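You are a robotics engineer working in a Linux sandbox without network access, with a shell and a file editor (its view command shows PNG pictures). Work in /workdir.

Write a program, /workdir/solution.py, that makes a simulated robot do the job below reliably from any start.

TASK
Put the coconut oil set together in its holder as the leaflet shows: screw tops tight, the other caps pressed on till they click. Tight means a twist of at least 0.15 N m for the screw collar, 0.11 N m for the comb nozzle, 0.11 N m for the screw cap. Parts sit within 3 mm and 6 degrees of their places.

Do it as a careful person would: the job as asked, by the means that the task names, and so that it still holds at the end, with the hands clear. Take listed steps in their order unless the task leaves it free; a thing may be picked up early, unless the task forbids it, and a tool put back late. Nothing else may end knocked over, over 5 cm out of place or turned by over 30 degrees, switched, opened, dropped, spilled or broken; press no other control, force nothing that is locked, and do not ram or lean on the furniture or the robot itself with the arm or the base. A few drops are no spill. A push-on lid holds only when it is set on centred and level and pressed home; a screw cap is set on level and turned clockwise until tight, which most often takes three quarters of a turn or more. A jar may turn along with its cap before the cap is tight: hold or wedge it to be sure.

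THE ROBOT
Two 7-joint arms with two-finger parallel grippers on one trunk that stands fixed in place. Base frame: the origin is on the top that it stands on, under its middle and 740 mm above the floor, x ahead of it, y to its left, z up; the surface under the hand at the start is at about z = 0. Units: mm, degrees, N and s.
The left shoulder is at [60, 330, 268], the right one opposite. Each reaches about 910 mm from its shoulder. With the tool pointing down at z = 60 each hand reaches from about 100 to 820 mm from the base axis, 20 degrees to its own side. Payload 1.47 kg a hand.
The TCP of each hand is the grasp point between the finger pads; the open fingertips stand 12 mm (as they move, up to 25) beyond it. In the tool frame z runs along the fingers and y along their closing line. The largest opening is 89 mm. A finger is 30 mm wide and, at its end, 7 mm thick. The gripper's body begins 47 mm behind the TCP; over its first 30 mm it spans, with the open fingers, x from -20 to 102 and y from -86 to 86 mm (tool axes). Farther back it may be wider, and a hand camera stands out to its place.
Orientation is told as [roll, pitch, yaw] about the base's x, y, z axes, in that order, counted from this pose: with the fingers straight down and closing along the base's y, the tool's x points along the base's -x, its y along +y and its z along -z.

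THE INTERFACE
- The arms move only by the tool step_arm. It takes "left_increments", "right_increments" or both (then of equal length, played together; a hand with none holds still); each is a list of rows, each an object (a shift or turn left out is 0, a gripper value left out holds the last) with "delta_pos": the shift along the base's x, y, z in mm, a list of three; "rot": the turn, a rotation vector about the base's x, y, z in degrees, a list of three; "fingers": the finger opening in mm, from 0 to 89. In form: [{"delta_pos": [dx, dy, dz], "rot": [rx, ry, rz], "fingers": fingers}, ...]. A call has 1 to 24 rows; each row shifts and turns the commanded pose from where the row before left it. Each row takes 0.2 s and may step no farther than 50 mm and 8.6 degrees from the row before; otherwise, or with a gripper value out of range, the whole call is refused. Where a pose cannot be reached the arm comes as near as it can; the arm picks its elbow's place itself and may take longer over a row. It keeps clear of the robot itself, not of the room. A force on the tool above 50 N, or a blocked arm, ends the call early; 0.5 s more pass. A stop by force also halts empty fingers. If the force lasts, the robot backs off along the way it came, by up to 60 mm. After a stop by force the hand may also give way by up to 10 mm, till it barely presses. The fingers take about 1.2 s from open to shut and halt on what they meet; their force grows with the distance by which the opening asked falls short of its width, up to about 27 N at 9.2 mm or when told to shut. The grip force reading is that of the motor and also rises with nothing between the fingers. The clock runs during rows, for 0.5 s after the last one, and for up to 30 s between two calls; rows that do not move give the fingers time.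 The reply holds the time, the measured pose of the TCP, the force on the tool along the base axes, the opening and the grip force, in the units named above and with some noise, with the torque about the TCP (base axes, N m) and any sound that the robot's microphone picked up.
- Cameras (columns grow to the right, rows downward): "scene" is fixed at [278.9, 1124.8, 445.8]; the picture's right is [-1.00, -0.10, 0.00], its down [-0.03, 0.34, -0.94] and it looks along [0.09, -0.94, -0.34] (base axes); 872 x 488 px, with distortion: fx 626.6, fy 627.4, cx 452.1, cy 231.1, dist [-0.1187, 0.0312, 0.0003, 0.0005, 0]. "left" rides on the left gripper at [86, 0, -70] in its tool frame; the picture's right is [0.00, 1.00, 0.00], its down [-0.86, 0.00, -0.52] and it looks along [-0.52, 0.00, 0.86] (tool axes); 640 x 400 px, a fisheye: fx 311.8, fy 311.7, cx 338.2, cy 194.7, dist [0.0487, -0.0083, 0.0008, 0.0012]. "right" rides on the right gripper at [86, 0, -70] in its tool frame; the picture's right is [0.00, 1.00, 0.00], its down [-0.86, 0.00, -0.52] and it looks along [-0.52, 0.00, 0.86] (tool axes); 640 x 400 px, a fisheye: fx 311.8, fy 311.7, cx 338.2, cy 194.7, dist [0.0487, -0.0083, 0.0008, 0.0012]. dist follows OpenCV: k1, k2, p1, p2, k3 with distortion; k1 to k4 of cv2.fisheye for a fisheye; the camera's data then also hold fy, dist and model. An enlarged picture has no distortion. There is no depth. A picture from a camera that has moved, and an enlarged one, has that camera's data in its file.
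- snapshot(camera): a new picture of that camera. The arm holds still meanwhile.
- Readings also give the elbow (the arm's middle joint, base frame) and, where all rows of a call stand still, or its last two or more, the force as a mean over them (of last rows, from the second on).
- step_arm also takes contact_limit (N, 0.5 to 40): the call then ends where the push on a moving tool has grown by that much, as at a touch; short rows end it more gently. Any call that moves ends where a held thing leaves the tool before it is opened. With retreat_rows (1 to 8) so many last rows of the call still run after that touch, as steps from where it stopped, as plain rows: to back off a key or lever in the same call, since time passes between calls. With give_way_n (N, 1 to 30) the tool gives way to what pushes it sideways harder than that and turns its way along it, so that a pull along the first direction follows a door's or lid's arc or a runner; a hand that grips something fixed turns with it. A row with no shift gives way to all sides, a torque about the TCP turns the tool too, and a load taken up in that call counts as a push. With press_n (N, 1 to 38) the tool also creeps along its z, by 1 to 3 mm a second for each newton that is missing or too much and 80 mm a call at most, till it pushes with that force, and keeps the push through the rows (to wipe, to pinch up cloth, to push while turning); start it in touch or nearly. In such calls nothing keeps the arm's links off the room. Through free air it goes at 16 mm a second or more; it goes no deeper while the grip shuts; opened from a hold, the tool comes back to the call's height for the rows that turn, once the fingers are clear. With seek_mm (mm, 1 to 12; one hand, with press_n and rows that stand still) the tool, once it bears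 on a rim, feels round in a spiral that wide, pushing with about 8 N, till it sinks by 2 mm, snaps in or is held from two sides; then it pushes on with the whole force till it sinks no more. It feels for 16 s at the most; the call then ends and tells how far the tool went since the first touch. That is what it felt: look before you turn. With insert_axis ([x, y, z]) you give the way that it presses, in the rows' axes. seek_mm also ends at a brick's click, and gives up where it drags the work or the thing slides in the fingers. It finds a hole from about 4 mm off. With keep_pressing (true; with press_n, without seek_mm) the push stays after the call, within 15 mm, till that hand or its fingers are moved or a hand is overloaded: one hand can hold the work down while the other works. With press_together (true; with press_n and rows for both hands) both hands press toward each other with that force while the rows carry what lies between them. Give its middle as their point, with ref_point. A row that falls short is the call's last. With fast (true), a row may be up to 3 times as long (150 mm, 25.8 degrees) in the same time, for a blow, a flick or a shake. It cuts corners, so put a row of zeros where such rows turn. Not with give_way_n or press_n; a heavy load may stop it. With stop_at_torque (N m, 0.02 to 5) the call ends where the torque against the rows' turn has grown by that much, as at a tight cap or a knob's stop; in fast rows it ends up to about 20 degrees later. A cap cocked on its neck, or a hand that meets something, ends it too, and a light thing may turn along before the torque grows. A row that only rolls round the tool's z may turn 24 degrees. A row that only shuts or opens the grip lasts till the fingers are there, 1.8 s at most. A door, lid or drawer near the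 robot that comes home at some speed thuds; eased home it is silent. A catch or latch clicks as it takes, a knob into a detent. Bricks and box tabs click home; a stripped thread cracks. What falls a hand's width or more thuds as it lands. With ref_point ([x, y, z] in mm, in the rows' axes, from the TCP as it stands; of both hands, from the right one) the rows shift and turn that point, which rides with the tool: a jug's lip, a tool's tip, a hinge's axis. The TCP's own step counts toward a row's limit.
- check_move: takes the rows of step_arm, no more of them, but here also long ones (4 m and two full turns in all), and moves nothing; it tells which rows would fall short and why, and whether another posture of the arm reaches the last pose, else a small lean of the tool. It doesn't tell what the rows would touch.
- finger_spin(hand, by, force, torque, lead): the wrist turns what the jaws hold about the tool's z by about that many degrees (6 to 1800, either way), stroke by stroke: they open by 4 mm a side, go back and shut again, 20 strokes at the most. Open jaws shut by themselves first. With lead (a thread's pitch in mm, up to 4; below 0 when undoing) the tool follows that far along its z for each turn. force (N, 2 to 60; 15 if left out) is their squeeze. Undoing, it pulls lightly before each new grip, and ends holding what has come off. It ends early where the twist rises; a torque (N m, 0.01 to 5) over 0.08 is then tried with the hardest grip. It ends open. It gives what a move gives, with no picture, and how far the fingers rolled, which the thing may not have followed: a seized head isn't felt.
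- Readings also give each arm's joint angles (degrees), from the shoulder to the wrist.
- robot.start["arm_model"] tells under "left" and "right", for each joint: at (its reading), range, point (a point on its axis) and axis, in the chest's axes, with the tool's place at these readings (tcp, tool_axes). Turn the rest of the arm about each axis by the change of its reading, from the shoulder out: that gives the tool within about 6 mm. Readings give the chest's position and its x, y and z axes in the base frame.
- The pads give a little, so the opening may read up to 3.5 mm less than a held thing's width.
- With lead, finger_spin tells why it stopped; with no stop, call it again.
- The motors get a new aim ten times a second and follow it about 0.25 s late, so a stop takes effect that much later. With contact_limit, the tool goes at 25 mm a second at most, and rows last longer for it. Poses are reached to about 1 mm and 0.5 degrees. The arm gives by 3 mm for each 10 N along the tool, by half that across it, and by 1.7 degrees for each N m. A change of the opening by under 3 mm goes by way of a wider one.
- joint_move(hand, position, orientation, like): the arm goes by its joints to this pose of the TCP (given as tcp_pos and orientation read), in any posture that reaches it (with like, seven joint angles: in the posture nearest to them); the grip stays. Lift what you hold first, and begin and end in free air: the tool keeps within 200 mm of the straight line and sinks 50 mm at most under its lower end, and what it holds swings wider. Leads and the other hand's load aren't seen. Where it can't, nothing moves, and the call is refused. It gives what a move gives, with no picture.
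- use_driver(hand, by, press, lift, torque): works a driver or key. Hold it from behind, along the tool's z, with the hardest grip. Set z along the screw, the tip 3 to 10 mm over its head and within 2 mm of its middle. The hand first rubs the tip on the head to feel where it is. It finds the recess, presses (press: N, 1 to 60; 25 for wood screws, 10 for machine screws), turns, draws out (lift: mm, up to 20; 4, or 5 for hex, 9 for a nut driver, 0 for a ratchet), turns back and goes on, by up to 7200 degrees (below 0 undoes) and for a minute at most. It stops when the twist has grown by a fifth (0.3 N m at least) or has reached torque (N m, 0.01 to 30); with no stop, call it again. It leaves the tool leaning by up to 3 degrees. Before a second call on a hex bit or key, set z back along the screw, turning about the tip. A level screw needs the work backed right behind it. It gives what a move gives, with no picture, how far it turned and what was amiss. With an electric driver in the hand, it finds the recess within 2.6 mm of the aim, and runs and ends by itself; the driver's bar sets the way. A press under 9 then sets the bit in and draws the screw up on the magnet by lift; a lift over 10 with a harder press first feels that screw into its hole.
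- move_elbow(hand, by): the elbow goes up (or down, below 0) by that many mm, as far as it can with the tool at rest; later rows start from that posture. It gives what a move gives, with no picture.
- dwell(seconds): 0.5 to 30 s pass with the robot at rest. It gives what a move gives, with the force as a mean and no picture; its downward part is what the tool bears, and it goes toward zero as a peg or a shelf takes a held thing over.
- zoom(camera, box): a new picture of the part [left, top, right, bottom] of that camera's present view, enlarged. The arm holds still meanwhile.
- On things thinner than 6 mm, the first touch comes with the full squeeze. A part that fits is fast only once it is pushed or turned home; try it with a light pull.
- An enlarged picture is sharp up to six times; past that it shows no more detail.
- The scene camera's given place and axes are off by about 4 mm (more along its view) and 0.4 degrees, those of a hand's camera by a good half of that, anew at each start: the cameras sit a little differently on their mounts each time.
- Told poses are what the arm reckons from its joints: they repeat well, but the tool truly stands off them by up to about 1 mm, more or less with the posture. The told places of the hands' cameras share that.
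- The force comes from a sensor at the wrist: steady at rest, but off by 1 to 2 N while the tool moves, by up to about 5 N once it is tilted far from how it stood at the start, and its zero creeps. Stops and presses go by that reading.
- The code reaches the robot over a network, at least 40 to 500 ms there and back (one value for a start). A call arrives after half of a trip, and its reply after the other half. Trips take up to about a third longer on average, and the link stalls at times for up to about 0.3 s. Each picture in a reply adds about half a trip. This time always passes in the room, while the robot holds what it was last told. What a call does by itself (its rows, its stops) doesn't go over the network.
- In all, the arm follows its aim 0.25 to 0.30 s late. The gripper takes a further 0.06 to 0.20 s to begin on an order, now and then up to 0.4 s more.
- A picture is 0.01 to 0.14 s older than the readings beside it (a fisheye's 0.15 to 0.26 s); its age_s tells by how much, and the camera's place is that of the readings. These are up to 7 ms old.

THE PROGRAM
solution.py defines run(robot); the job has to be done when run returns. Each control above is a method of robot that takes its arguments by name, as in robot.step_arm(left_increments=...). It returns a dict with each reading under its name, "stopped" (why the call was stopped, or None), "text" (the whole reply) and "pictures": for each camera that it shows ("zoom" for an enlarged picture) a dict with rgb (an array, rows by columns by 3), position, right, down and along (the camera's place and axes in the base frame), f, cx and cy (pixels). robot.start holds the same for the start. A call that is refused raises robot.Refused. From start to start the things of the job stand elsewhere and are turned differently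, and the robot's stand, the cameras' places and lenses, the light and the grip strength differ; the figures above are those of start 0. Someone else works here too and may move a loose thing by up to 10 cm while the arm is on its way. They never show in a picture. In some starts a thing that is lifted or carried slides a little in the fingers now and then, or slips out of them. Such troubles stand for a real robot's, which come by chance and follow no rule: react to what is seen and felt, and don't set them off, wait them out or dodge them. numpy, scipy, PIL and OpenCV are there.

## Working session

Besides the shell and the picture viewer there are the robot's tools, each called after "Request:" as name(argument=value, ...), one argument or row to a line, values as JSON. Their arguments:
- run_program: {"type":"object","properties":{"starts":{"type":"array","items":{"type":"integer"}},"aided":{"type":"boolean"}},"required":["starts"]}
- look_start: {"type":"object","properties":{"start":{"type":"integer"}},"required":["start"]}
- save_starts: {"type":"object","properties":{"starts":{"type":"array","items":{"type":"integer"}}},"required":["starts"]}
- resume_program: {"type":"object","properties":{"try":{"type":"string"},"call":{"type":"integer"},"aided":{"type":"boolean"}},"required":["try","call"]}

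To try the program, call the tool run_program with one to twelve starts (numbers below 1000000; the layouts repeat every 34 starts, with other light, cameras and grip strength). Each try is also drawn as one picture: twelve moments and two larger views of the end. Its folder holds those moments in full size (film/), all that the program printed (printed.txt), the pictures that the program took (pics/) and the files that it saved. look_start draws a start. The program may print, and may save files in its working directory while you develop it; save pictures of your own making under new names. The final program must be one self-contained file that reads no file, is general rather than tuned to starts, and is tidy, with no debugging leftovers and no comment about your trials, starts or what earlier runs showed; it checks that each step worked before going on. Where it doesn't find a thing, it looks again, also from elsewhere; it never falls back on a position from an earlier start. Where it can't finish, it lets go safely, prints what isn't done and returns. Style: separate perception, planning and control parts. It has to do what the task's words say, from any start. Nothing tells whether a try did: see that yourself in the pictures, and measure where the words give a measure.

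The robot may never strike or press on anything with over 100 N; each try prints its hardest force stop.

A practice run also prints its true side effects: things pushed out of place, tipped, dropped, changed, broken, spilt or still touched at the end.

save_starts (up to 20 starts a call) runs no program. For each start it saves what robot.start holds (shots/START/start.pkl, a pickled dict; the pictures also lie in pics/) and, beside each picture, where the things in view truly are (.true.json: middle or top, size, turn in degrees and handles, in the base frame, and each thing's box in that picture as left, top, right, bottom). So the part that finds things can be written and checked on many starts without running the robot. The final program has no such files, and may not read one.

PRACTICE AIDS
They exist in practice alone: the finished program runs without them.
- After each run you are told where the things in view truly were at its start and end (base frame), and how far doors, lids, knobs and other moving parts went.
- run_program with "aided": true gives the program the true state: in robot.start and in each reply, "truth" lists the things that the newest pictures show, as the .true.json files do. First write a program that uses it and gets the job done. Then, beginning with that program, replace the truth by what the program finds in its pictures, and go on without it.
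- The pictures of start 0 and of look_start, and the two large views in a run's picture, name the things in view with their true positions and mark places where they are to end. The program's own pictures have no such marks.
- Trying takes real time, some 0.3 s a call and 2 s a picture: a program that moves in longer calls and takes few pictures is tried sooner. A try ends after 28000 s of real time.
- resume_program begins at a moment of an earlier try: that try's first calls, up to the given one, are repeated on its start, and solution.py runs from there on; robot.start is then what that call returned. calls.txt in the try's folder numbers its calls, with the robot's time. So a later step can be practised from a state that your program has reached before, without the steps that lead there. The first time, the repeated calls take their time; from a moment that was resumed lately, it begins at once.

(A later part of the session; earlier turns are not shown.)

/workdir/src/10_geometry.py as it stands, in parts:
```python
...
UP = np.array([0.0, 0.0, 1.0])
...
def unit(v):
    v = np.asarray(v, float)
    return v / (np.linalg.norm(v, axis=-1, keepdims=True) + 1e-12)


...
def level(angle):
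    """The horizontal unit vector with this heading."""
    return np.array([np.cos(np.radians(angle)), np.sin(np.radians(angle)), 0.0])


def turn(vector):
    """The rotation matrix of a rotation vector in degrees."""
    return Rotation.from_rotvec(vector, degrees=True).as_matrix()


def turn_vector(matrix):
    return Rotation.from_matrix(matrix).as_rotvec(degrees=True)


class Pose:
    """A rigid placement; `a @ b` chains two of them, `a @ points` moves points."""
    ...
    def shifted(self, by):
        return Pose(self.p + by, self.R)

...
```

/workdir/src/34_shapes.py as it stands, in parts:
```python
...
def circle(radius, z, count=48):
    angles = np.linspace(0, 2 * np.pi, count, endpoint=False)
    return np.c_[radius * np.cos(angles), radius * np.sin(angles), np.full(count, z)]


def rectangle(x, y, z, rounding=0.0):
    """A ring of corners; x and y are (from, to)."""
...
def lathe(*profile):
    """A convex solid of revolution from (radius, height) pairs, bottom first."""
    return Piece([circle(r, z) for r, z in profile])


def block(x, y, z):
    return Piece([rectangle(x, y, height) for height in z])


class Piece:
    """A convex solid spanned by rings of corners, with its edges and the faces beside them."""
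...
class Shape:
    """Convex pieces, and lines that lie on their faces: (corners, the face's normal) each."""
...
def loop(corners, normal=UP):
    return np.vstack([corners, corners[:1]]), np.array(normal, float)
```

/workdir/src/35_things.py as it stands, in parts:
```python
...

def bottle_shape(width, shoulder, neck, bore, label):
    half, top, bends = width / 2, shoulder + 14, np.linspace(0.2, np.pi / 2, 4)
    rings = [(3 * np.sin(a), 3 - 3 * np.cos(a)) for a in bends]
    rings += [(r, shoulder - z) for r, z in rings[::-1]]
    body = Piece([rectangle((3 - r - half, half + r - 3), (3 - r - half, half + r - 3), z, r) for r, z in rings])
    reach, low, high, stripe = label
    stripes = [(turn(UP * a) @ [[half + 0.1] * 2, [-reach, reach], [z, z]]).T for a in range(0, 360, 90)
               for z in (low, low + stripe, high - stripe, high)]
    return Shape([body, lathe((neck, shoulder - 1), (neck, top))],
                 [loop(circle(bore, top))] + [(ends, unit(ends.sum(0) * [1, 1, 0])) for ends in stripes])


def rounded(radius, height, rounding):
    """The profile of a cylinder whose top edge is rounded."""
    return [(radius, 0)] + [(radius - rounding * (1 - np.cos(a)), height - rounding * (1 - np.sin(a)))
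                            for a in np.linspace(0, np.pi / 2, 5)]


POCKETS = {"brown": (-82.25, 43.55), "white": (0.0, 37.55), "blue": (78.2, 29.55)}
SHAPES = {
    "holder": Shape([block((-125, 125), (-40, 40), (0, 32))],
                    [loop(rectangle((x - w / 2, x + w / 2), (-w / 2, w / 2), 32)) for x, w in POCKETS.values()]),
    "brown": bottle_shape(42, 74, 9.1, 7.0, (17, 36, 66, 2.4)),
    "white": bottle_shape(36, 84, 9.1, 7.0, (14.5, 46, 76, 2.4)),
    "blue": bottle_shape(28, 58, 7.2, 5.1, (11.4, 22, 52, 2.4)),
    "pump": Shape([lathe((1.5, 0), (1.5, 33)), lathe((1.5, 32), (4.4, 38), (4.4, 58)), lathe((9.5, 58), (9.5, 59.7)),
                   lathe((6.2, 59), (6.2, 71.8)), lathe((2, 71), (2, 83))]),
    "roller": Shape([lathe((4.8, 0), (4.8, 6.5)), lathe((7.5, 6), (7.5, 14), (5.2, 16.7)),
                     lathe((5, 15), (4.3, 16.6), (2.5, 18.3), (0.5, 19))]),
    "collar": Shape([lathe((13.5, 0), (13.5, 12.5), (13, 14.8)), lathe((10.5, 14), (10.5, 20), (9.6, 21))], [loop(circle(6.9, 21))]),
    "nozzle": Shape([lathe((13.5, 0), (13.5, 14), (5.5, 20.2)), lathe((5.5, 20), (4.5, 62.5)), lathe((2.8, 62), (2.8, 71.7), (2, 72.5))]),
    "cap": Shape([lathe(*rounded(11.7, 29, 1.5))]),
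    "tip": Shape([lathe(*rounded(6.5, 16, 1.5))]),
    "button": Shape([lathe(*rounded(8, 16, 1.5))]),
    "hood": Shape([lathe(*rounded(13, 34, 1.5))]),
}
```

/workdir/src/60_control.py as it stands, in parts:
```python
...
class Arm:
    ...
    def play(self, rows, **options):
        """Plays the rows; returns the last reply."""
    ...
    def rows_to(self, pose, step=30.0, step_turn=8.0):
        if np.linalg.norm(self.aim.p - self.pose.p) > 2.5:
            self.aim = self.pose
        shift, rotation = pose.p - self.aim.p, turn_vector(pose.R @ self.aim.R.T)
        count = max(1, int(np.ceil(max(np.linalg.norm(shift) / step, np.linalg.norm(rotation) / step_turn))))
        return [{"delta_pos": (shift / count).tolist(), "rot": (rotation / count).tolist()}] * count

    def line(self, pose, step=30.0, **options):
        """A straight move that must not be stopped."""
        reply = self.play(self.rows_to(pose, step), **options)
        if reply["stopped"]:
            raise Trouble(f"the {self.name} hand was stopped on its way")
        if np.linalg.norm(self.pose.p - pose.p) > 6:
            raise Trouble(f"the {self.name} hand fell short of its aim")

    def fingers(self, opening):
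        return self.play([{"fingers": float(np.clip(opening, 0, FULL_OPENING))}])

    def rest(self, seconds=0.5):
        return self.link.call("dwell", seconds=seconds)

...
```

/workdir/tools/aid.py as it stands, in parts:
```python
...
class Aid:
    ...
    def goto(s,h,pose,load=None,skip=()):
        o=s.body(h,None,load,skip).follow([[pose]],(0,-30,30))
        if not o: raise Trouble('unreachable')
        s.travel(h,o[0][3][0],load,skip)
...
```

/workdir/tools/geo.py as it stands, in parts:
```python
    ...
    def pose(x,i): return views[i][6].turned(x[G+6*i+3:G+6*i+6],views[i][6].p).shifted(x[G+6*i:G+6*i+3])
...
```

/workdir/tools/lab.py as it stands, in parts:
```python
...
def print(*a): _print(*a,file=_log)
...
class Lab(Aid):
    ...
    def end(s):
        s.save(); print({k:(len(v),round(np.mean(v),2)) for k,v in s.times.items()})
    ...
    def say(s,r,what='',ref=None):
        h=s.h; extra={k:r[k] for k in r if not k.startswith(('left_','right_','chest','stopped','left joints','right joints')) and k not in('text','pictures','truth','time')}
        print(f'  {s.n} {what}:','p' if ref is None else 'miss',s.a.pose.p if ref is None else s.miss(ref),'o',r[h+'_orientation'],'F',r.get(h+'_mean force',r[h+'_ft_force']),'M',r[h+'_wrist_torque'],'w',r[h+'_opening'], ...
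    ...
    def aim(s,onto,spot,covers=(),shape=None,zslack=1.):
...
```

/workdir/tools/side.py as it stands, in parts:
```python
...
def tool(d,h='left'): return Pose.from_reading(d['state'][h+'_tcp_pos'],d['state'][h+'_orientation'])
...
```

```bash
cd /workdir; cat tools/aid.py tools/lab.py tools/exp.py tools/dev.py tools/side.py tools/chk1.py tools/build.py tools/montage.py; cat runs/016_start0/log.txt; cat runs/016_start0/calls.txt | tail -50
```

```text
import pickle, time
NAMES={'marble bottle holder':'holder','brown square bottle':'brown','white square bottle':'white','blue square bottle':'blue','pump':'pump','screw collar':'collar','pump button':'button','pump hood':'hood','comb nozzle':'nozzle','tip cap':'tip','roller ball insert':'roller','screw cap':'cap','leaflet':'leaflet'}
def true_things(tr):
    if isinstance(tr,dict): tr=tr.get('things',tr)
    return {NAMES[t['name']]:t for t in tr}
def true_solids(T,skip=()):
    S=[]
    for n,t in T.items():
        if n in skip: continue
        c=t['centre']; P=Pose.upright([c[0],c[1],t['foot_top_z'][0]],t['yaw'])
        if n=='leaflet': S.append(Hull(P@[[x,y,z] for x in(-210,210) for y,z in((-97,0),(38,266),(45,266),(97,0))],8))
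        elif n=='pump':
            P=Pose.upright([c[0],c[1],0],t['yaw']); S.append(Box(P@Pose([25,0,0]),(100,44,70),2)); S.append(Cylinder(P,10,0,91))
        elif n in('holder','brown','white','blue'): S.append(Box(P,t['size'],1))
        else: S.append(Cylinder(P,t['size'][0]/2+(4 if n=='nozzle' else 0),0,t['size'][2],1))
    y=round(T['leaflet']['yaw']/45)*45; P=Pose.upright(np.array(T['leaflet']['centre'])*[1,1,0],y)
    S.append(Box(P@Pose([0,150+500,-100]),(4000,1000,2000)))
    return S
class Aid:
    def __init__(s,robot):
        s.link=Link(robot); s.arms={h:Arm(s.link,h) for h in HANDS}; s.T=true_things(robot.start['truth']); s.out=[]
        s.mount={h:s.arms[h].pose.inverse()@Picture(robot.start['pictures'][h]).pose for h in HANDS}
    def body(s,h,opening=None,load=None,skip=()):
        o=s.arms['left' if h=='right' else 'right']; a=s.arms[h]
        return Body(a.chain,true_solids(s.T,skip)+stand_solids([x.chain.shoulder for x in s.arms.values()])+o.chain.solids(o.q,o.opening),a.opening if opening is None else opening,load)
    def travel(s,h,q,load=None,skip=()):
        a=s.arms[h]; t=time.time(); r=s.body(h,None,load,skip).route(a.q,q)
        if r is None: raise Trouble('no route')
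        for x in r: a.joints(x)
    def goto(s,h,pose,load=None,skip=()):
        o=s.body(h,None,load,skip).follow([[pose]],(0,-30,30))
        if not o: raise Trouble('unreachable')
        s.travel(h,o[0][3][0],load,skip)
    def keep(s,d,tag):
        d=dict(d); d['state']={k:v for k,v in s.link.state.items() if k not in('pictures','text')}; d['tag']=tag; s.out.append(d); return d
    def snap(s,c,tag=''):
        r=s.link.call('snapshot',camera=c)
        if 'truth' in r: s.T.update(true_things(r['truth']))
        return s.keep(r['pictures'][c],tag)
    def zoom(s,c,pts,tag='',most=6):
        p=Picture(s.link.robot.start['pictures'][c],None if c=='scene' else s.arms[c].pose@s.mount[c])
        r=s.link.call('zoom',camera=c,box=p.box_round(pts,most))
        if 'truth' in r: s.T.update(true_things(r['truth']))
        return s.keep(r['pictures']['zoom'],tag)
    def save(s,n='data.pkl'): pickle.dump(s.out,open(n,'wb'))
GR={'collar':(27,3),'button':(16,3),'tip':(13,3),'cap':(23,8),'nozzle':(27,4),'blue':(28,36),'white':(36,55),'brown':(42,48),'pump':(12,64),'roller':(15,8),'hood':(26,12)}
_log=open('log.txt','w',buffering=1); _print=print
def print(*a): _print(*a,file=_log)
import traceback
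np.set_printoptions(precision=2,suppress=True,linewidth=200)
class Lab(Aid):
    def __init__(s,robot,file=None):
        s.link=Link(robot); s.out=[]; s.times={}; call=s.link.call; s.n=0; s.tag=''
        def timed(name,**k):
            t=time.time(); r=call(name,**k); s.times.setdefault(name,[]).append(time.time()-t); s.n+=1
            for c,d in r.get('pictures',{}).items(): s.keep(d,f'{len(s.out)} {s.tag}')
            return r
        s.link.call=timed
        if file:
            m=pickle.load(open(file,'rb')); now=s.link.state; s.link.state=m['start']; s.n=m['n']
        s.first=s.link.state
        s.arms={h:Arm(s.link,h) for h in HANDS}; s.T=true_things(s.link.state['truth']); s.eyes={h:Eye(s.link,s.arms[h]) for h in HANDS}
        s.P={n:Pose.upright([*t['centre'][:2],t['foot_top_z'][0]],t['yaw']) for n,t in s.T.items()}
        s.P['nozzle']=s.P['nozzle']@Pose([-3.5,0,0])
        s.h='left' if s.P['holder'].p[1]>0 else 'right'; s.a=s.arms[s.h]; s.e=s.eyes[s.h]; s.held=None; s.grip=None
        if file:
            s.link.state=now; [setattr(x,'aim',x.pose) for x in s.arms.values()]; s.e.mount=Pose(*m['mount']); s.P={n:Pose(*v) for n,v in m['P'].items()}; s.T=m['T']; s.held=m['held']; s.grip=m['grip'] and Pose(*m['grip'])
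    def mark(s,name):
        print('== mark',name,'call',s.n)
        pickle.dump(dict(start=s.first,n=s.n,mount=(s.e.mount.p,s.e.mount.R),P={n:(v.p,v.R) for n,v in s.P.items()},T=s.T,held=s.held,grip=s.grip and (s.grip.p,s.grip.R)),open(f'mark_{name}.pkl','wb'))
    def keep(s,d,tag):
        d=Aid.keep(s,d,tag); d['mount']=s.e.mount.p,s.e.mount.R
        d['P']={n:(v.p,v.R) for n,v in s.P.items()}; d['held']=s.held; d['grip']=s.grip and (s.grip.p,s.grip.R); return d
    def end(s):
        s.save(); print({k:(len(v),round(np.mean(v),2)) for k,v in s.times.items()})
    def setpose(s,n,P):
        s.P[n]=P; t=s.T[n]; t['centre']=list(P.p); t['yaw']=P.yaw; t['foot_top_z']=[P.p[2],P.p[2]+t['size'][2]]
        if n=='pump' and 'block' not in s.T: pass
    def begin(s):
        o='left' if s.h=='right' else 'right'
        s.goto(o,Pose.tool([200,-330 if o=='right' else 330,420],0))
        s.tag='fingers'; f=s.e.calibrate(); print('cal',f.support,(s.e.told.inverse()@s.e.mount).p,turn_vector((s.e.told.inverse()@s.e.mount).R))
    def say(s,r,what='',ref=None):
        h=s.h; extra={k:r[k] for k in r if not k.startswith(('left_','right_','chest','stopped','left joints','right joints')) and k not in('text','pictures','truth','time')}
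        print(f'  {s.n} {what}:','p' if ref is None else 'miss',s.a.pose.p if ref is None else s.miss(ref),'o',r[h+'_orientation'],'F',r.get(h+'_mean force',r[h+'_ft_force']),'M',r[h+'_wrist_torque'],'w',r[h+'_opening'],r[h+'_grip_force'],extra or '',(r['stopped'] or '')[11:90])
    def pick(s,n,yaws=None,g=None):
        w,tz=GR[n]; tz=tz if g is None else g; a=s.a; P=s.P[n]; z=tz+fingertip(w); top=SHAPES[n].corners[:,2].max()
        yaws=yaws if yaws is not None else [P.yaw+k*90 for k in range(4)] if n in POCKETS else [P.yaw,P.yaw+180] if n=='nozzle' else range(0,360,15)
        up=top-tz+22
        tr=[[Pose.tool(P.p+UP*(z+dz),y) for dz in (up,up/2,0)] for y in yaws]
        o=s.body(s.h,w+14,skip=[n]).follow(tr,(0,-30,30,-60,60)); T=tr[o[0][2]]
        a.fingers(w+14); s.travel(s.h,o[0][3][0]); s.tag=n+' hover'
        pic=s.e.look(Cylinder(P,w*.6+6,-3 if n!='pump' else 55,top+3).outline())
        cov=s.e.covers()+([(Shape([block((-30,30),(-30,30),(0,58))]),P)] if n=='pump' else [])
        f=Fitter(SHAPES[n],[(pic,cov)],T[0].R).find(P,[4,4,0,0,0,0],.7,[4,4,0,0,0,2*(n in POCKETS)]); print(n,'hover',(f.pose.p-P.p)@T[0].R,round(f.support,2))
        s.P[n]=f.pose; G=T[2].turned(UP*wrap(f.pose.yaw-P.yaw),T[2].p).shifted(f.pose.p-P.p)
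        a.line(G.shifted(UP*up*.7)); a.line(G,15,contact_limit=8); r=a.fingers(0); s.say(r,'grip')
        s.grip=a.pose.inverse()@f.pose; s.held=n; s.grip.p[1]=0
        a.line(G.shifted(UP*(70 if n=='pump' else 45)))
    def load(s):
        if not s.held: return None
        c=SHAPES[s.held].corners; r=np.hypot(c[:,0],c[:,1]).max()
        return np.c_[s.grip@[[0,0,z] for z in np.linspace(r*.5,c[:,2].max()-r*.5,4)],[r]*4]
    def carry(s,target,hover,yaws=None,extra=0):
        """target: pose of the held part's foot"""
        n=s.held; yaws=yaws if yaws is not None else [target.yaw+k*90 for k in range(4)] if n in POCKETS else range(0,360,15)
        tr=[[(Pose.upright(target.p+UP*dz,y)@s.grip.inverse()) for dz in (hover,hover/2,0)] for y in yaws]
        skip=[n,'pump'] if n in('collar','button','hood') else [n]
        o=s.body(s.h,skip=skip+s.near(target)).follow(tr,(0,-30,30,-60,60))
        s.travel(s.h,o[0][3][0],s.load(),[n]); return o[0][2]
    def near(s,P): return [m for m,v in s.P.items() if np.linalg.norm((v.p-P.p)[:2])<8 and m!='holder']
    def aim(s,onto,spot,covers=(),shape=None,zslack=1.):
        n=s.held; a=s.a; s.tag=n+' aim'; H=a.pose@s.grip; sh=SHAPES[n]; r=np.abs(sh.corners[:,:2]).max()+5
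        pts=np.vstack([H@sh.corners,Cylinder(Pose(spot),r+4,-15,3).outline()])
        pic=s.e.look(np.vstack([pts+4,pts-4]))
        f=Fitter(sh,[(pic,s.e.covers())],a.pose.R).find(H,[3,1,0,0,0,0],.6,[3,1,1,1,2,1*(n in POCKETS)])
        d=a.pose.inverse()@f.pose; print(n,'in hand',d.p-s.grip.p,turn_vector(d.R@s.grip.R.T),round(f.support,2),f.count); s.grip=d
        P=s.P[onto]; g=Fitter(shape or SHAPES[onto],[(pic,s.e.covers()+[(sh,f.pose)]+list(covers))],a.pose.R).find(P,[3,3,0,0,0,0],.6,[3,3,zslack,0,0,1*(onto in POCKETS or onto=='holder')])
        print(onto,'target',(g.pose.p-P.p)@a.pose.R,round(wrap(g.pose.yaw-P.yaw),2),round(g.support,2),g.count); s.P[onto]=g.pose
        return g.pose
    def miss(s,target): return (s.a.pose@s.grip).p-target.p
    def release(s,up=60):
        n=s.held; s.setpose(n,Pose.upright((s.a.pose@s.grip).p,(s.a.pose@s.grip).yaw)); s.a.fingers(GR[n][0]+12); s.held=None; s.a.line(s.a.pose.shifted(UP*up))
    def check(s,n,P,covers=(),span=3):
        s.tag=n+' check'; sh=SHAPES[n]; c=P@sh.corners; pic=s.e.look(np.vstack([c+9,c-9-UP*10]))
        f=Fitter(sh,[(pic,s.e.covers()+list(covers))],s.a.pose.R).find(P,[span,span,0,0,0,0],.6,[3,3,3,2,2,0]); print(n,'check',f.pose.p,(f.pose.p-P.p)@s.a.pose.R,turn_vector(f.pose.R@P.R.T),round(f.support,2)); return f.pose
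    def down(s,tgt,depth,lim=3,side=(0,0)):
        a=s.a; G=Pose(tgt.p+[*side,0],turn(UP*(a.pose@s.grip).yaw))@s.grip.inverse()
        a.line(G.shifted(UP*4),12); print(' miss',s.miss(tgt))
        r=a.play(a.rows_to(G.shifted(-UP*depth),2),contact_limit=lim); s.say(r,'down',tgt); return r
    def presses(s,tgt,forces,**k):
        for f in forces:
            r=s.a.play([{}]*3,press_n=f,**k); s.say(r,f'press {f}',tgt)
def top(L,n): return L.P[n]@Pose([0,0,SHAPES[n].corners[:,2].max()])
def hcov(L): return [(SHAPES['holder'],L.P['holder'])]
def run(robot):
    L=Lab(robot,'/workdir/runs/015_start0/mark_blue.pkl'); a=L.a
    try:
        L.tag='fingers'; L.e.mount=L.e.told; f=L.e.calibrate(); print(L.e.mount.p)
        for n in POCKETS: L.setpose(n,Pose(L.P[n].p*[1,1,0]+UP*8,L.P[n].R))
        L.T['block']=None; del L.T['block']
        L.pick('pump'); L.carry(top(L,'brown'),14)
        L.aim('brown',top(L,'brown').p,hcov(L)); tgt=top(L,'brown')
        L.down(tgt,62); L.presses(tgt,(5,10)); L.release(30)
        L.P['pump']=L.check('pump',tgt.shifted(-UP*58),[(SHAPES['brown'],L.P['brown'])]); L.mark('pump')
        L.pick('roller',g=7.5); L.carry(top(L,'blue'),25)
        L.aim('blue',top(L,'blue').p,hcov(L)); tgt=top(L,'blue')
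        L.down(tgt,9); L.presses(tgt,(5,10,15,20,28)); L.release(30)
        L.P['roller']=L.check('roller',tgt.shifted(-UP*6),[(SHAPES['blue'],L.P['blue'])]); L.mark('roller')
        L.pick('cap'); az=heading(L.P['blue'].p-a.chain.shoulder); L.carry(top(L,'blue'),35,[az+120-(a.pose@L.grip.inverse()).yaw*0+wrap((a.pose@L.grip).yaw-a.pose.yaw)])
        L.aim('blue',top(L,'blue').p,hcov(L)+[(SHAPES['roller'],L.P['roller'])]); tgt=top(L,'blue')
        a.line(a.aim.shifted(-UP*15)); L.down(tgt,16); L.presses(tgt,(5,10,5)); L.mark('capon')
        for k in range(8):
            r=a.play([{'rot':[0,0,-8]}]*4,press_n=5,stop_at_torque=.06); L.say(r,f'turn {k}',tgt)
            if r['stopped']: break
        L.mark('turned')
    except Exception: print(traceback.format_exc())
    finally: L.end()
import sys,glob,pickle,json,time
sys.path.insert(0,'/workdir/tools')
from montage import montage
for _f in sorted(glob.glob('/workdir/src/*.py')): exec(compile(open(_f).read(),_f,'exec'),globals())
np.set_printoptions(precision=2,suppress=True,linewidth=160)
def start(s): return pickle.load(open(f'/workdir/shots/{s}/start.pkl','rb'))
def truth(s):
    T={}
    for c in ('scene','left','right'):
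        for t in json.load(open(f'/workdir/shots/{s}/pics/000_{c}.true.json'))['things']: T[t['name']]=t
    return T
LAYOUTS=[s for s in range(34) if s!=4]
import sys; sys.path.insert(0,'/workdir/tools')
from dev import *
def rect(pic,O,U,V,ur,vr,sc,grid=5,gamma=.7):
    us=np.arange(ur[0],ur[1],1/sc); vs=np.arange(vr[1],vr[0],-1/sc)
    uu,vv=np.meshgrid(us,vs); uv=pic.project(O+uu[...,None]*U+vv[...,None]*V).astype(np.float32)
    im=cv2.remap(pic.rgb[:,:,::-1].copy(),uv[...,0],uv[...,1],cv2.INTER_CUBIC); im=(255*(im/255.)**gamma).astype(np.uint8); o=im.copy()
    for u in range(int(np.ceil(ur[0]/grid))*grid,int(ur[1])+1,grid):
        x=int(round((u-ur[0])*sc)); cv2.line(o,(x,0),(x,o.shape[0]),(0,0,255) if u==0 else (255,0,255),1); cv2.putText(im,str(u),(x-6,im.shape[0]-3),0,.33,(0,0,0),1)
    for v in range(int(np.ceil(vr[0]/grid))*grid,int(vr[1])+1,grid):
        y=int(round((vr[1]-v)*sc)); cv2.line(o,(0,y),(o.shape[1],y),(0,0,255) if v==0 else (255,0,255),1); cv2.putText(im,str(v),(1,y+4),0,.33,(0,0,0),1)
    return cv2.addWeighted(im,.72,o,.28,0)
def tool(d,h='left'): return Pose.from_reading(d['state'][h+'_tcp_pos'],d['state'][h+'_orientation'])
def load(*runs):
    D={}
    for r in runs:
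        for d in pickle.load(open(f'/workdir/runs/{r}/data.pkl','rb')): D[d['tag']]=d
    return D
def draw(pic,items,covers=(),sc=1,gamma=.75,count=500):
    im=(255*(pic.rgb[:,:,::-1]/255.)**gamma).astype(np.uint8)
    if sc!=1: im=cv2.resize(im,None,fx=sc,fy=sc,interpolation=cv2.INTER_CUBIC)
    im=np.ascontiguousarray(im)
    for k,(shape,pose) in enumerate(items):
        P,_=shape.outline(pose,pic,covers,count)
        for u,v in (pic.project(pose@P)+.5)*sc-.5: cv2.circle(im,(int(u*16),int(v*16)),14,[(255,0,255),(0,255,255),(0,0,255)][k%3],-1,cv2.LINE_AA,4)
    return im
from bundle import *
import json
from PIL import Image
def startpic(run,c):
    d=json.load(open(f'runs/{run}/pics/000_{c}.json')); d['rgb']=np.array(Image.open(f'runs/{run}/pics/000_{c}.png')); return d
NAMES={'marble bottle holder':'holder','brown square bottle':'brown','white square bottle':'white','blue square bottle':'blue','pump':'pump','screw collar':'collar','pump button':'button','pump hood':'hood','comb nozzle':'nozzle','tip cap':'tip','roller ball insert':'roller','screw cap':'cap','leaflet':'leaflet'}
def calib(s,h):
    st=start(s); T=Pose.from_reading(st[h+'_tcp_pos'],st[h+'_orientation']); pic=Picture(st['pictures'][h]); pic=at(pic,T.inverse()@pic.pose); w=st[h+'_opening']
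    f=Fitter(finger_shape(w),[(pic,[(knuckle_shape(w),Pose())])]).find(Pose(),[5,5,5,0,0,0],1,[3,3,3,.25,.25,.25])
    return f
def things(s): return {NAMES[k]:v for k,v in truth(s).items()}
def tpose(t): return Pose.upright([*t['centre'][:2],t['foot_top_z'][0]],t['yaw'])
if __name__=='__main__':
    M=pickle.load(open('tools/mounts2.pkl','rb'))
    for s,h in((0,'left'),(9,'left'),(12,'right'),(20,'right')):
        f=calib(s,h); st=start(s); T=Pose.from_reading(st[h+'_tcp_pos'],st[h+'_orientation']); m=T.inverse()@Picture(st['pictures'][h]).pose
        e=f.pose.inverse()@m@(m@P6(M[s])).inverse(); print(s,round(f.support,2),f.count,e@[0,0,30],e@[0,0,100],turn_vector(e.R))
    ims=[];labs=[]
    for run,s in(('010_start1',1),('012_start9',9),('013_start3',3)):
        D=load(run); E=calib(s,'left').pose.inverse(); TT=things(s)
        for tag,d in D.items():
            n,k=(tag.split()+[''])[:2]
            if k not in('hover','inhand'): continue
            T=tool(d); pic=Picture(d); pic=at(pic,T@E@T.inverse()@pic.pose); w=d['state']['left_opening']; cov=[(finger_shape(w),T),(knuckle_shape(w),T)]
            P=tpose(TT[n]) if n in TT else Pose([T.p[0],T.p[1],0])
            if k=='inhand': P=Pose([T.p[0],T.p[1],P.p[2]+130],P.R)
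            t0=time.time()
            f=Fitter(SHAPES[n],[(pic,cov)],T.R).find(P,[4,4 if k=='hover' else 1,0 if k=='hover' else 2,0,0,0],.7,[4,4,2,0,0,2*(n in POCKETS)])
            print(tag,(f.pose.p-P.p)@T.R,round(f.support,2),f.count,round(time.time()-t0,2)); ims.append(draw(pic,[(SHAPES[n],f.pose)],cov,count=200)); labs.append(tag)
    cv2.imwrite('view/m1.png',montage(ims[:12],4,.75,labs[:12])); cv2.imwrite('view/m2.png',montage(ims[12:],4,.75,labs[12:]))
def lab(d):
    h=arm_of(d); T=tool(d,h); pic=Picture(d,T@Pose(*d['mount'])); w=d['state'][h+'_opening']
    return T,pic,[(finger_shape(w),T),(knuckle_shape(w),T)],{n:Pose(*v) for n,v in d['P'].items()}
import sys,glob,os
def source(): return ''.join(open(f).read() for f in sorted(glob.glob('/workdir/src/*.py')))
if __name__=='__main__':
    s=source()
    for f in sys.argv[1:]: s+='\n\n'+open(f).read()
    open('/workdir/solution.py','w').write(s); compile(s,'solution.py','exec'); print(len(s.splitlines()),'lines')
import sys, cv2, numpy as np
def montage(files, cols, scale=1.0, labels=None):
    ims=[cv2.imread(f) if isinstance(f,str) else f for f in files]
    h=max(i.shape[0] for i in ims); w=max(i.shape[1] for i in ims)
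    rows=(len(ims)+cols-1)//cols
    M=np.zeros((rows*h,cols*w,3),np.uint8)
    for k,i in enumerate(ims):
        r,c=divmod(k,cols)
        M[r*h:r*h+i.shape[0],c*w:c*w+i.shape[1]]=i
        if labels: cv2.putText(M,str(labels[k]),(c*w+5,r*h+20),0,0.6,(0,0,255),2)
    if scale!=1: M=cv2.resize(M,None,fx=scale,fy=scale,interpolation=cv2.INTER_AREA if scale<1 else cv2.INTER_CUBIC)
    return M
if __name__=='__main__':
    out,cols,scale=sys.argv[1],int(sys.argv[2]),float(sys.argv[3])
    fs=sys.argv[4:]
    cv2.imwrite(out,montage(fs,cols,scale,[f.split('/')[-1][:-4] if 'shots' not in f else f.split('/')[1] for f in fs]))
[ 87.24   1.38 -73.05]
pump hover [-0.11  0.36  0.  ] 0.6
  89 grip: p [231.   39.8  97.1] o [0.1, -0.3, 120.1] F [-0.08, -0.3, 0.07] M [0.03, -0.03, 0.0] w 12.4 26.6  
pump in hand [ 0.65 -0.04 -0.42] [-0.08  1.   -0.  ] 0.46 167
brown target [0.2  1.01 2.28] -0.45 0.61 289
 miss [0.26 0.26 4.4 ]
  96 down: miss [ -0.04   0.36 -55.  ] o [-0.2, -1.1, -164.7] F [0.2, -0.3, 0.5] M [0.03, 0.03, 0.01] w 12.4 27.2  row 8 (left hand): the force on the tool changed by as much as was asked; the c
  97 press 5: miss [  1.7    0.79 -55.2 ] o [-0.1, -0.9, -164.8] F [-1.23, -0.83, 4.82] M [0.0, -0.01, 0.0] w 12.4 27.1  
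  98 press 10: miss [  2.6    1.19 -55.2 ] o [-0.1, -0.9, -164.8] F [-2.53, -1.7, 9.83] M [-0.05, 0.07, 0.0] w 12.4 27.0  
pump check [333.32 433.51  36.66] [ 0.15 -0.22 -0.94] [-0.42  1.    0.01] 0.48
== mark pump call 101
roller hover [-0.64 -0.54  0.  ] 0.71
  107 grip: p [455.3  84.6  32.3] o [-0.2, -0.1, -165.1] F [-0.09, -0.32, -0.01] M [0.06, -0.01, 0.0] w 14.5 26.9  
roller in hand [-0.49  0.07  0.88] [-0.27  0.57  0.  ] 0.62 169
blue target [ 0.14  0.88 -1.27] -0.32 0.71 274
 miss [0.26 0.19 4.76]
  112 down: miss [ 0.66  0.09 -1.94] o [-0.6, -0.5, 174.9] F [0.0, -0.4, 0.2] M [0.07, 0.04, 0.0] w 14.5 26.7  row 6 (left hand): the force on the tool changed by as much as was asked; the c
  113 press 5: miss [ 1.48 -0.22 -2.14] o [-0.6, -0.3, 174.9] F [-0.43, 0.04, 4.71] M [0.04, 0.03, 0.01] w 14.5 27.2  
  114 press 10: miss [ 1.82 -0.47 -2.24] o [-0.5, -0.4, 174.8] F [-1.44, -0.25, 9.17] M [0.08, 0.07, 0.01] w 14.5 27.1  
  115 press 15: miss [ 2.67 -0.33 -2.24] o [-0.4, -0.3, 174.8] F [-2.78, -0.31, 14.42] M [0.04, 0.05, 0.0] w 14.5 26.9  
  116 press 20: miss [ 3.68 -0.74 -2.35] o [-0.4, -0.1, 174.8] F [-3.31, -0.18, 18.65] M [0.07, 0.06, 0.0] w 14.5 26.9  
  117 press 28: miss [ 5.4  -0.55 -7.65] o [-0.4, 0.1, 174.8] F [-2.07, 0.09, 20.67] M [0.04, 0.05, 0.01] w 14.5 26.5  
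Traceback (most recent call last):
  File "solution.py", line 1085, in run
    L.down(tgt,9); L.presses(tgt,(5,10,15,20,28)); L.release(30)
                                                   ~~~~~~~~~^^^^
  File "solution.py", line 1058, in release
    n=s.held; s.setpose(n,Pose.upright((s.a.pose@s.grip).p,(s.a.pose@s.grip).yaw)); s.a.fingers(GR[n][0]+12); s.held=None; s.a.line(s.a.pose.shifted(UP*up))
                                                                                                                           ~~~~~~~~^^^^^^^^^^^^^^^^^^^^^^^^^
  File "solution.py", line 876, in line
    raise Trouble(f"the {self.name} hand fell short of its aim")
<run_path>.Trouble: the left hand fell short of its aim

{'step_arm': (27, np.float64(1.39)), 'dwell': (1, np.float64(0.6)), 'zoom': (6, np.float64(1.07)), 'joint_move': (5, np.float64(1.67))}
70 101.2 s step_arm
71 102.4 s step_arm
72 105.5 s joint_move
73 105.7 s zoom
74 107.3 s step_arm
75 108.3 s step_arm
76 109.5 s step_arm
77 112.3 s step_arm
78 113.5 s dwell
79 114.7 s step_arm
80 115.9 s step_arm
81 117.1 s step_arm
82 118.3 s dwell
83 118.6 s zoom
84 120.8 s step_arm
85 123.1 s joint_move
86 123.4 s zoom
87 124.6 s step_arm
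88 126.5 s step_arm
89 128.0 s step_arm
90 129.3 s step_arm
91 132.3 s joint_move
92 133.5 s joint_move
93 133.8 s zoom
94 135.4 s step_arm
95 141.0 s step_arm
96 143.3 s step_arm
97 144.7 s step_arm
98 146.1 s step_arm
99 148.3 s step_arm
100 149.3 s step_arm
101 149.5 s zoom
102 151.3 s step_arm
103 153.3 s joint_move
104 153.5 s zoom
105 154.9 s step_arm
106 156.7 s step_arm
107 158.0 s step_arm
108 159.2 s step_arm
109 161.4 s joint_move
110 161.6 s zoom
111 163.3 s step_arm
112 165.2 s step_arm
113 166.6 s step_arm
114 168.0 s step_arm
115 169.4 s step_arm
116 170.7 s step_arm
117 172.1 s step_arm
118 174.0 s step_arm
119 175.0 s step_arm
```

View /workdir/start0/pics/000_scene.png

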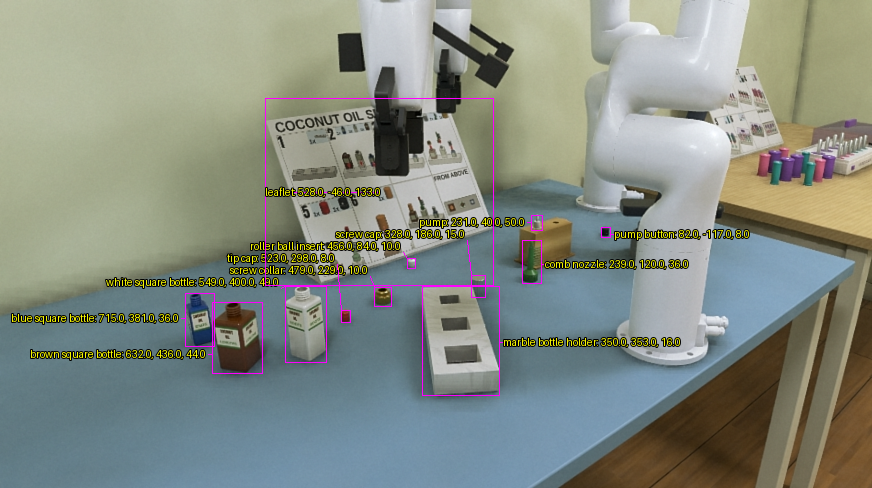

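```bash
cd /workdir; python3 - <<'E'
s=open('src/35_things.py').read()
i=s.index('def bottle_shape')
s=s[:i]+'''def bottle_shape(width, shoulder, neck, bore, label):
    half, top, bend = width / 2, shoulder + 14, 3.9
    rings = [(bend * np.sin(a), bend - bend * np.cos(a)) for a in np.linspace(0.2, np.pi / 2, 4)]
    rings += [(r, shoulder - z) for r, z in rings[::-1]]
    body = Piece([rectangle(*[(bend - r - half, half + r - bend)] * 2, z, r) for r, z in rings])
    reach, low = label
    stripes = [(turn(UP * a) @ [[half + 0.3] * 2, [-reach, reach], [low + z] * 2]).T for a in range(0, 360, 90)
               for z in (0, 2.4, 27.6, 30)]
    return Shape([body, lathe((neck, shoulder - 1), (neck, top))],
                 [loop(circle(bore, top))] + [(ends, unit(ends.sum(0) * [1, 1, 0])) for ends in stripes])


def rounded(radius, height, rounding):
    """The profile of a cylinder whose top edge is rounded."""
    return [(radius, 0)] + [(radius - rounding * (1 - np.cos(a)), height - rounding * (1 - np.sin(a)))
                            for a in np.linspace(0, np.pi / 2, 5)]


POCKETS = {"brown": (-82.25, 43.55), "white": (0.0, 37.55), "blue": (78.2, 29.55)}
SHAPES = {
    "holder": Shape([block((-125, 125), (-40, 40), (0, 32))],
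                    [loop(rectangle((x - w / 2, x + w / 2), (-w / 2, w / 2), 32)) for x, w in POCKETS.values()]),
    "brown": bottle_shape(42, 74, 9.35, 7.15, (17, 36.8)),
    "white": bottle_shape(36, 84, 9.35, 7.15, (14.5, 46.8)),
    "blue": bottle_shape(28, 58, 7.35, 5.15, (11.4, 22.6)),
    "pump": Shape([lathe((1.55, 0), (1.55, 33)), lathe((1.55, 32), (4.45, 38), (4.45, 58)), lathe((9.55, 58), (9.55, 59.5)),
                   lathe((6.2, 59), (5.3, 71.5)), lathe((2, 71), (2, 82.4), (1.4, 83))]),
    "roller": Shape([lathe((3.9, 0), (4.75, 0.85), (4.75, 6.5)), lathe((7.42, 6), (7.42, 14.1), (5.0, 16.6)),
                     lathe((5, 15), (4.3, 16.6), (2.5, 18.3), (0.5, 19))]),
    "collar": Shape([lathe((13.1, 0), (13.1, 14.9)), lathe((10.55, 14), (10.55, 19.9), (9.57, 21))], [loop(circle(6.87, 21))]),
    "nozzle": Shape([lathe((13.48, 0), (13.48, 13.9), (5.45, 19.85)), lathe((5.45, 19.8), (4.5, 62)),
                     lathe((2.8, 61), (2.8, 70.5), (1.85, 72))]),
    "cap": Shape([lathe(*rounded(11.5, 29, 1.3))]),
    "tip": Shape([lathe(*rounded(6.35, 16, 1.4))]),
    "button": Shape([lathe(*rounded(7.9, 16, 0.95))]),
    "hood": Shape([lathe(*rounded(13.15, 34, 1.05))]),
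}
'''
open('src/35_things.py','w').write(s)
E
cat > tools/exp.py <<'E'
def run(robot):
    L=Lab(robot); a=L.a; rec=[]
    try:
        o='left' if L.h=='right' else 'right'
        L.goto(o,Pose.tool([200,-330 if o=='right' else 330,420],0)); a.fingers(0)
        S=a.chain.shoulder*[1,1,0]
        for rad,az,yaw in((250,70,0),(400,60,60),(550,50,0),(670,40,-70)):
            T=Pose.tool(S+rad*level(az)+UP*33,az+yaw); L.goto(L.h,T.shifted(UP*15)); a.line(T)
            r=a.play(a.rows_to(T.shifted(-UP*14),2),contact_limit=2); L.say(r,'touch')
            r=a.rest(); 
            def note(r,w): rec.append((rad,w,a.aim.p.copy(),a.aim.R.copy(),a.pose.p,a.pose.R,a.q,r[L.h+'_ft_force'],r[L.h+'_wrist_torque'])); print(rad,w,'cmd',np.round((a.aim.p-P0.p)@Rr,2),'meas',(a.pose.p-P0.p)@Rr,turn_vector(a.pose.R@P0.R.T)@Rr,'F',np.array(r[L.h+'_ft_force'])@Rr,'M',np.array(r[L.h+'_wrist_torque'])@Rr,'dq',a.q-q0,r['stopped'] or '')
            P0=a.pose; q0=a.q; Rr=turn(UP*az); note(r,'rest')
            for d in ((0,0,-2),(0,0,-2),(-2,0,0),(0,0,-2),(-2,0,0),(0,2,0),(0,-2,0),(2,0,3),(2,0,3),(0,0,3)):
                r=a.play([{'delta_pos':(Rr@d).tolist()},{}]); note(r,d)
            a.line(T.shifted(UP*30))
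    except Exception: print(traceback.format_exc())
    finally: L.end(); pickle.dump(rec,open('rec.pkl','wb'))
E
python3 tools/build.py tools/aid.py tools/lab.py tools/exp.py
```

```text
1088 lines
```

Request:
run_program(
  starts=[0],
  aided=true,
)

```text
start 0: the program ran to its end; ended at 86 s after 62 calls; force stops 0; side effects: none; picture: runs/017_start0/film.png
truly, at the start (base frame, mm): marble bottle holder middle [350.0, 353.0, 16.0], turned -78.0 degrees; brown square bottle middle [632.0, 436.0, 44.0], turned -8.0 degrees; white square bottle middle [549.0, 400.0, 49.0], turned -24.0 degrees; blue square bottle middle [715.0, 381.0, 36.0], turned -52.0 degrees; pump middle [231.0, 40.0, 50.0], turned -135.0 degrees; screw collar middle [479.0, 229.0, 10.0], turned 60.0 degrees; pump button middle [82.0, -117.0, 8.0], turned -97.0 degrees; pump hood middle [174.0, -106.0, 17.0], turned -167.0 degrees; comb nozzle middle [239.0, 120.0, 36.0], turned -149.0 degrees; tip cap middle [523.0, 298.0, 8.0], turned 78.0 degrees; roller ball insert middle [456.0, 84.0, 10.0], turned -85.0 degrees; screw cap middle [328.0, 186.0, 15.0], turned 116.0 degrees; leaflet middle [528.0, -46.0, 133.0], turned -132.0 degrees
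truly, at the end (base frame, mm): marble bottle holder middle [350.0, 353.0, 16.0], turned -78.0 degrees; brown square bottle middle [632.0, 436.0, 44.0], turned -8.0 degrees; white square bottle middle [549.0, 400.0, 49.0], turned -24.0 degrees; blue square bottle middle [715.0, 381.0, 36.0], turned -52.0 degrees; pump middle [231.0, 40.0, 50.0], turned -135.0 degrees; screw collar middle [479.0, 229.0, 10.0], turned 60.0 degrees; pump button middle [82.0, -117.0, 8.0], turned -97.0 degrees; pump hood middle [174.0, -106.0, 17.0], turned -167.0 degrees; comb nozzle middle [239.0, 120.0, 36.0], turned -149.0 degrees; tip cap middle [523.0, 298.0, 8.0], turned 78.0 degrees; roller ball insert middle [456.0, 84.0, 10.0], turned -85.0 degrees; screw cap middle [328.0, 186.0, 15.0], turned 116.0 degrees
```

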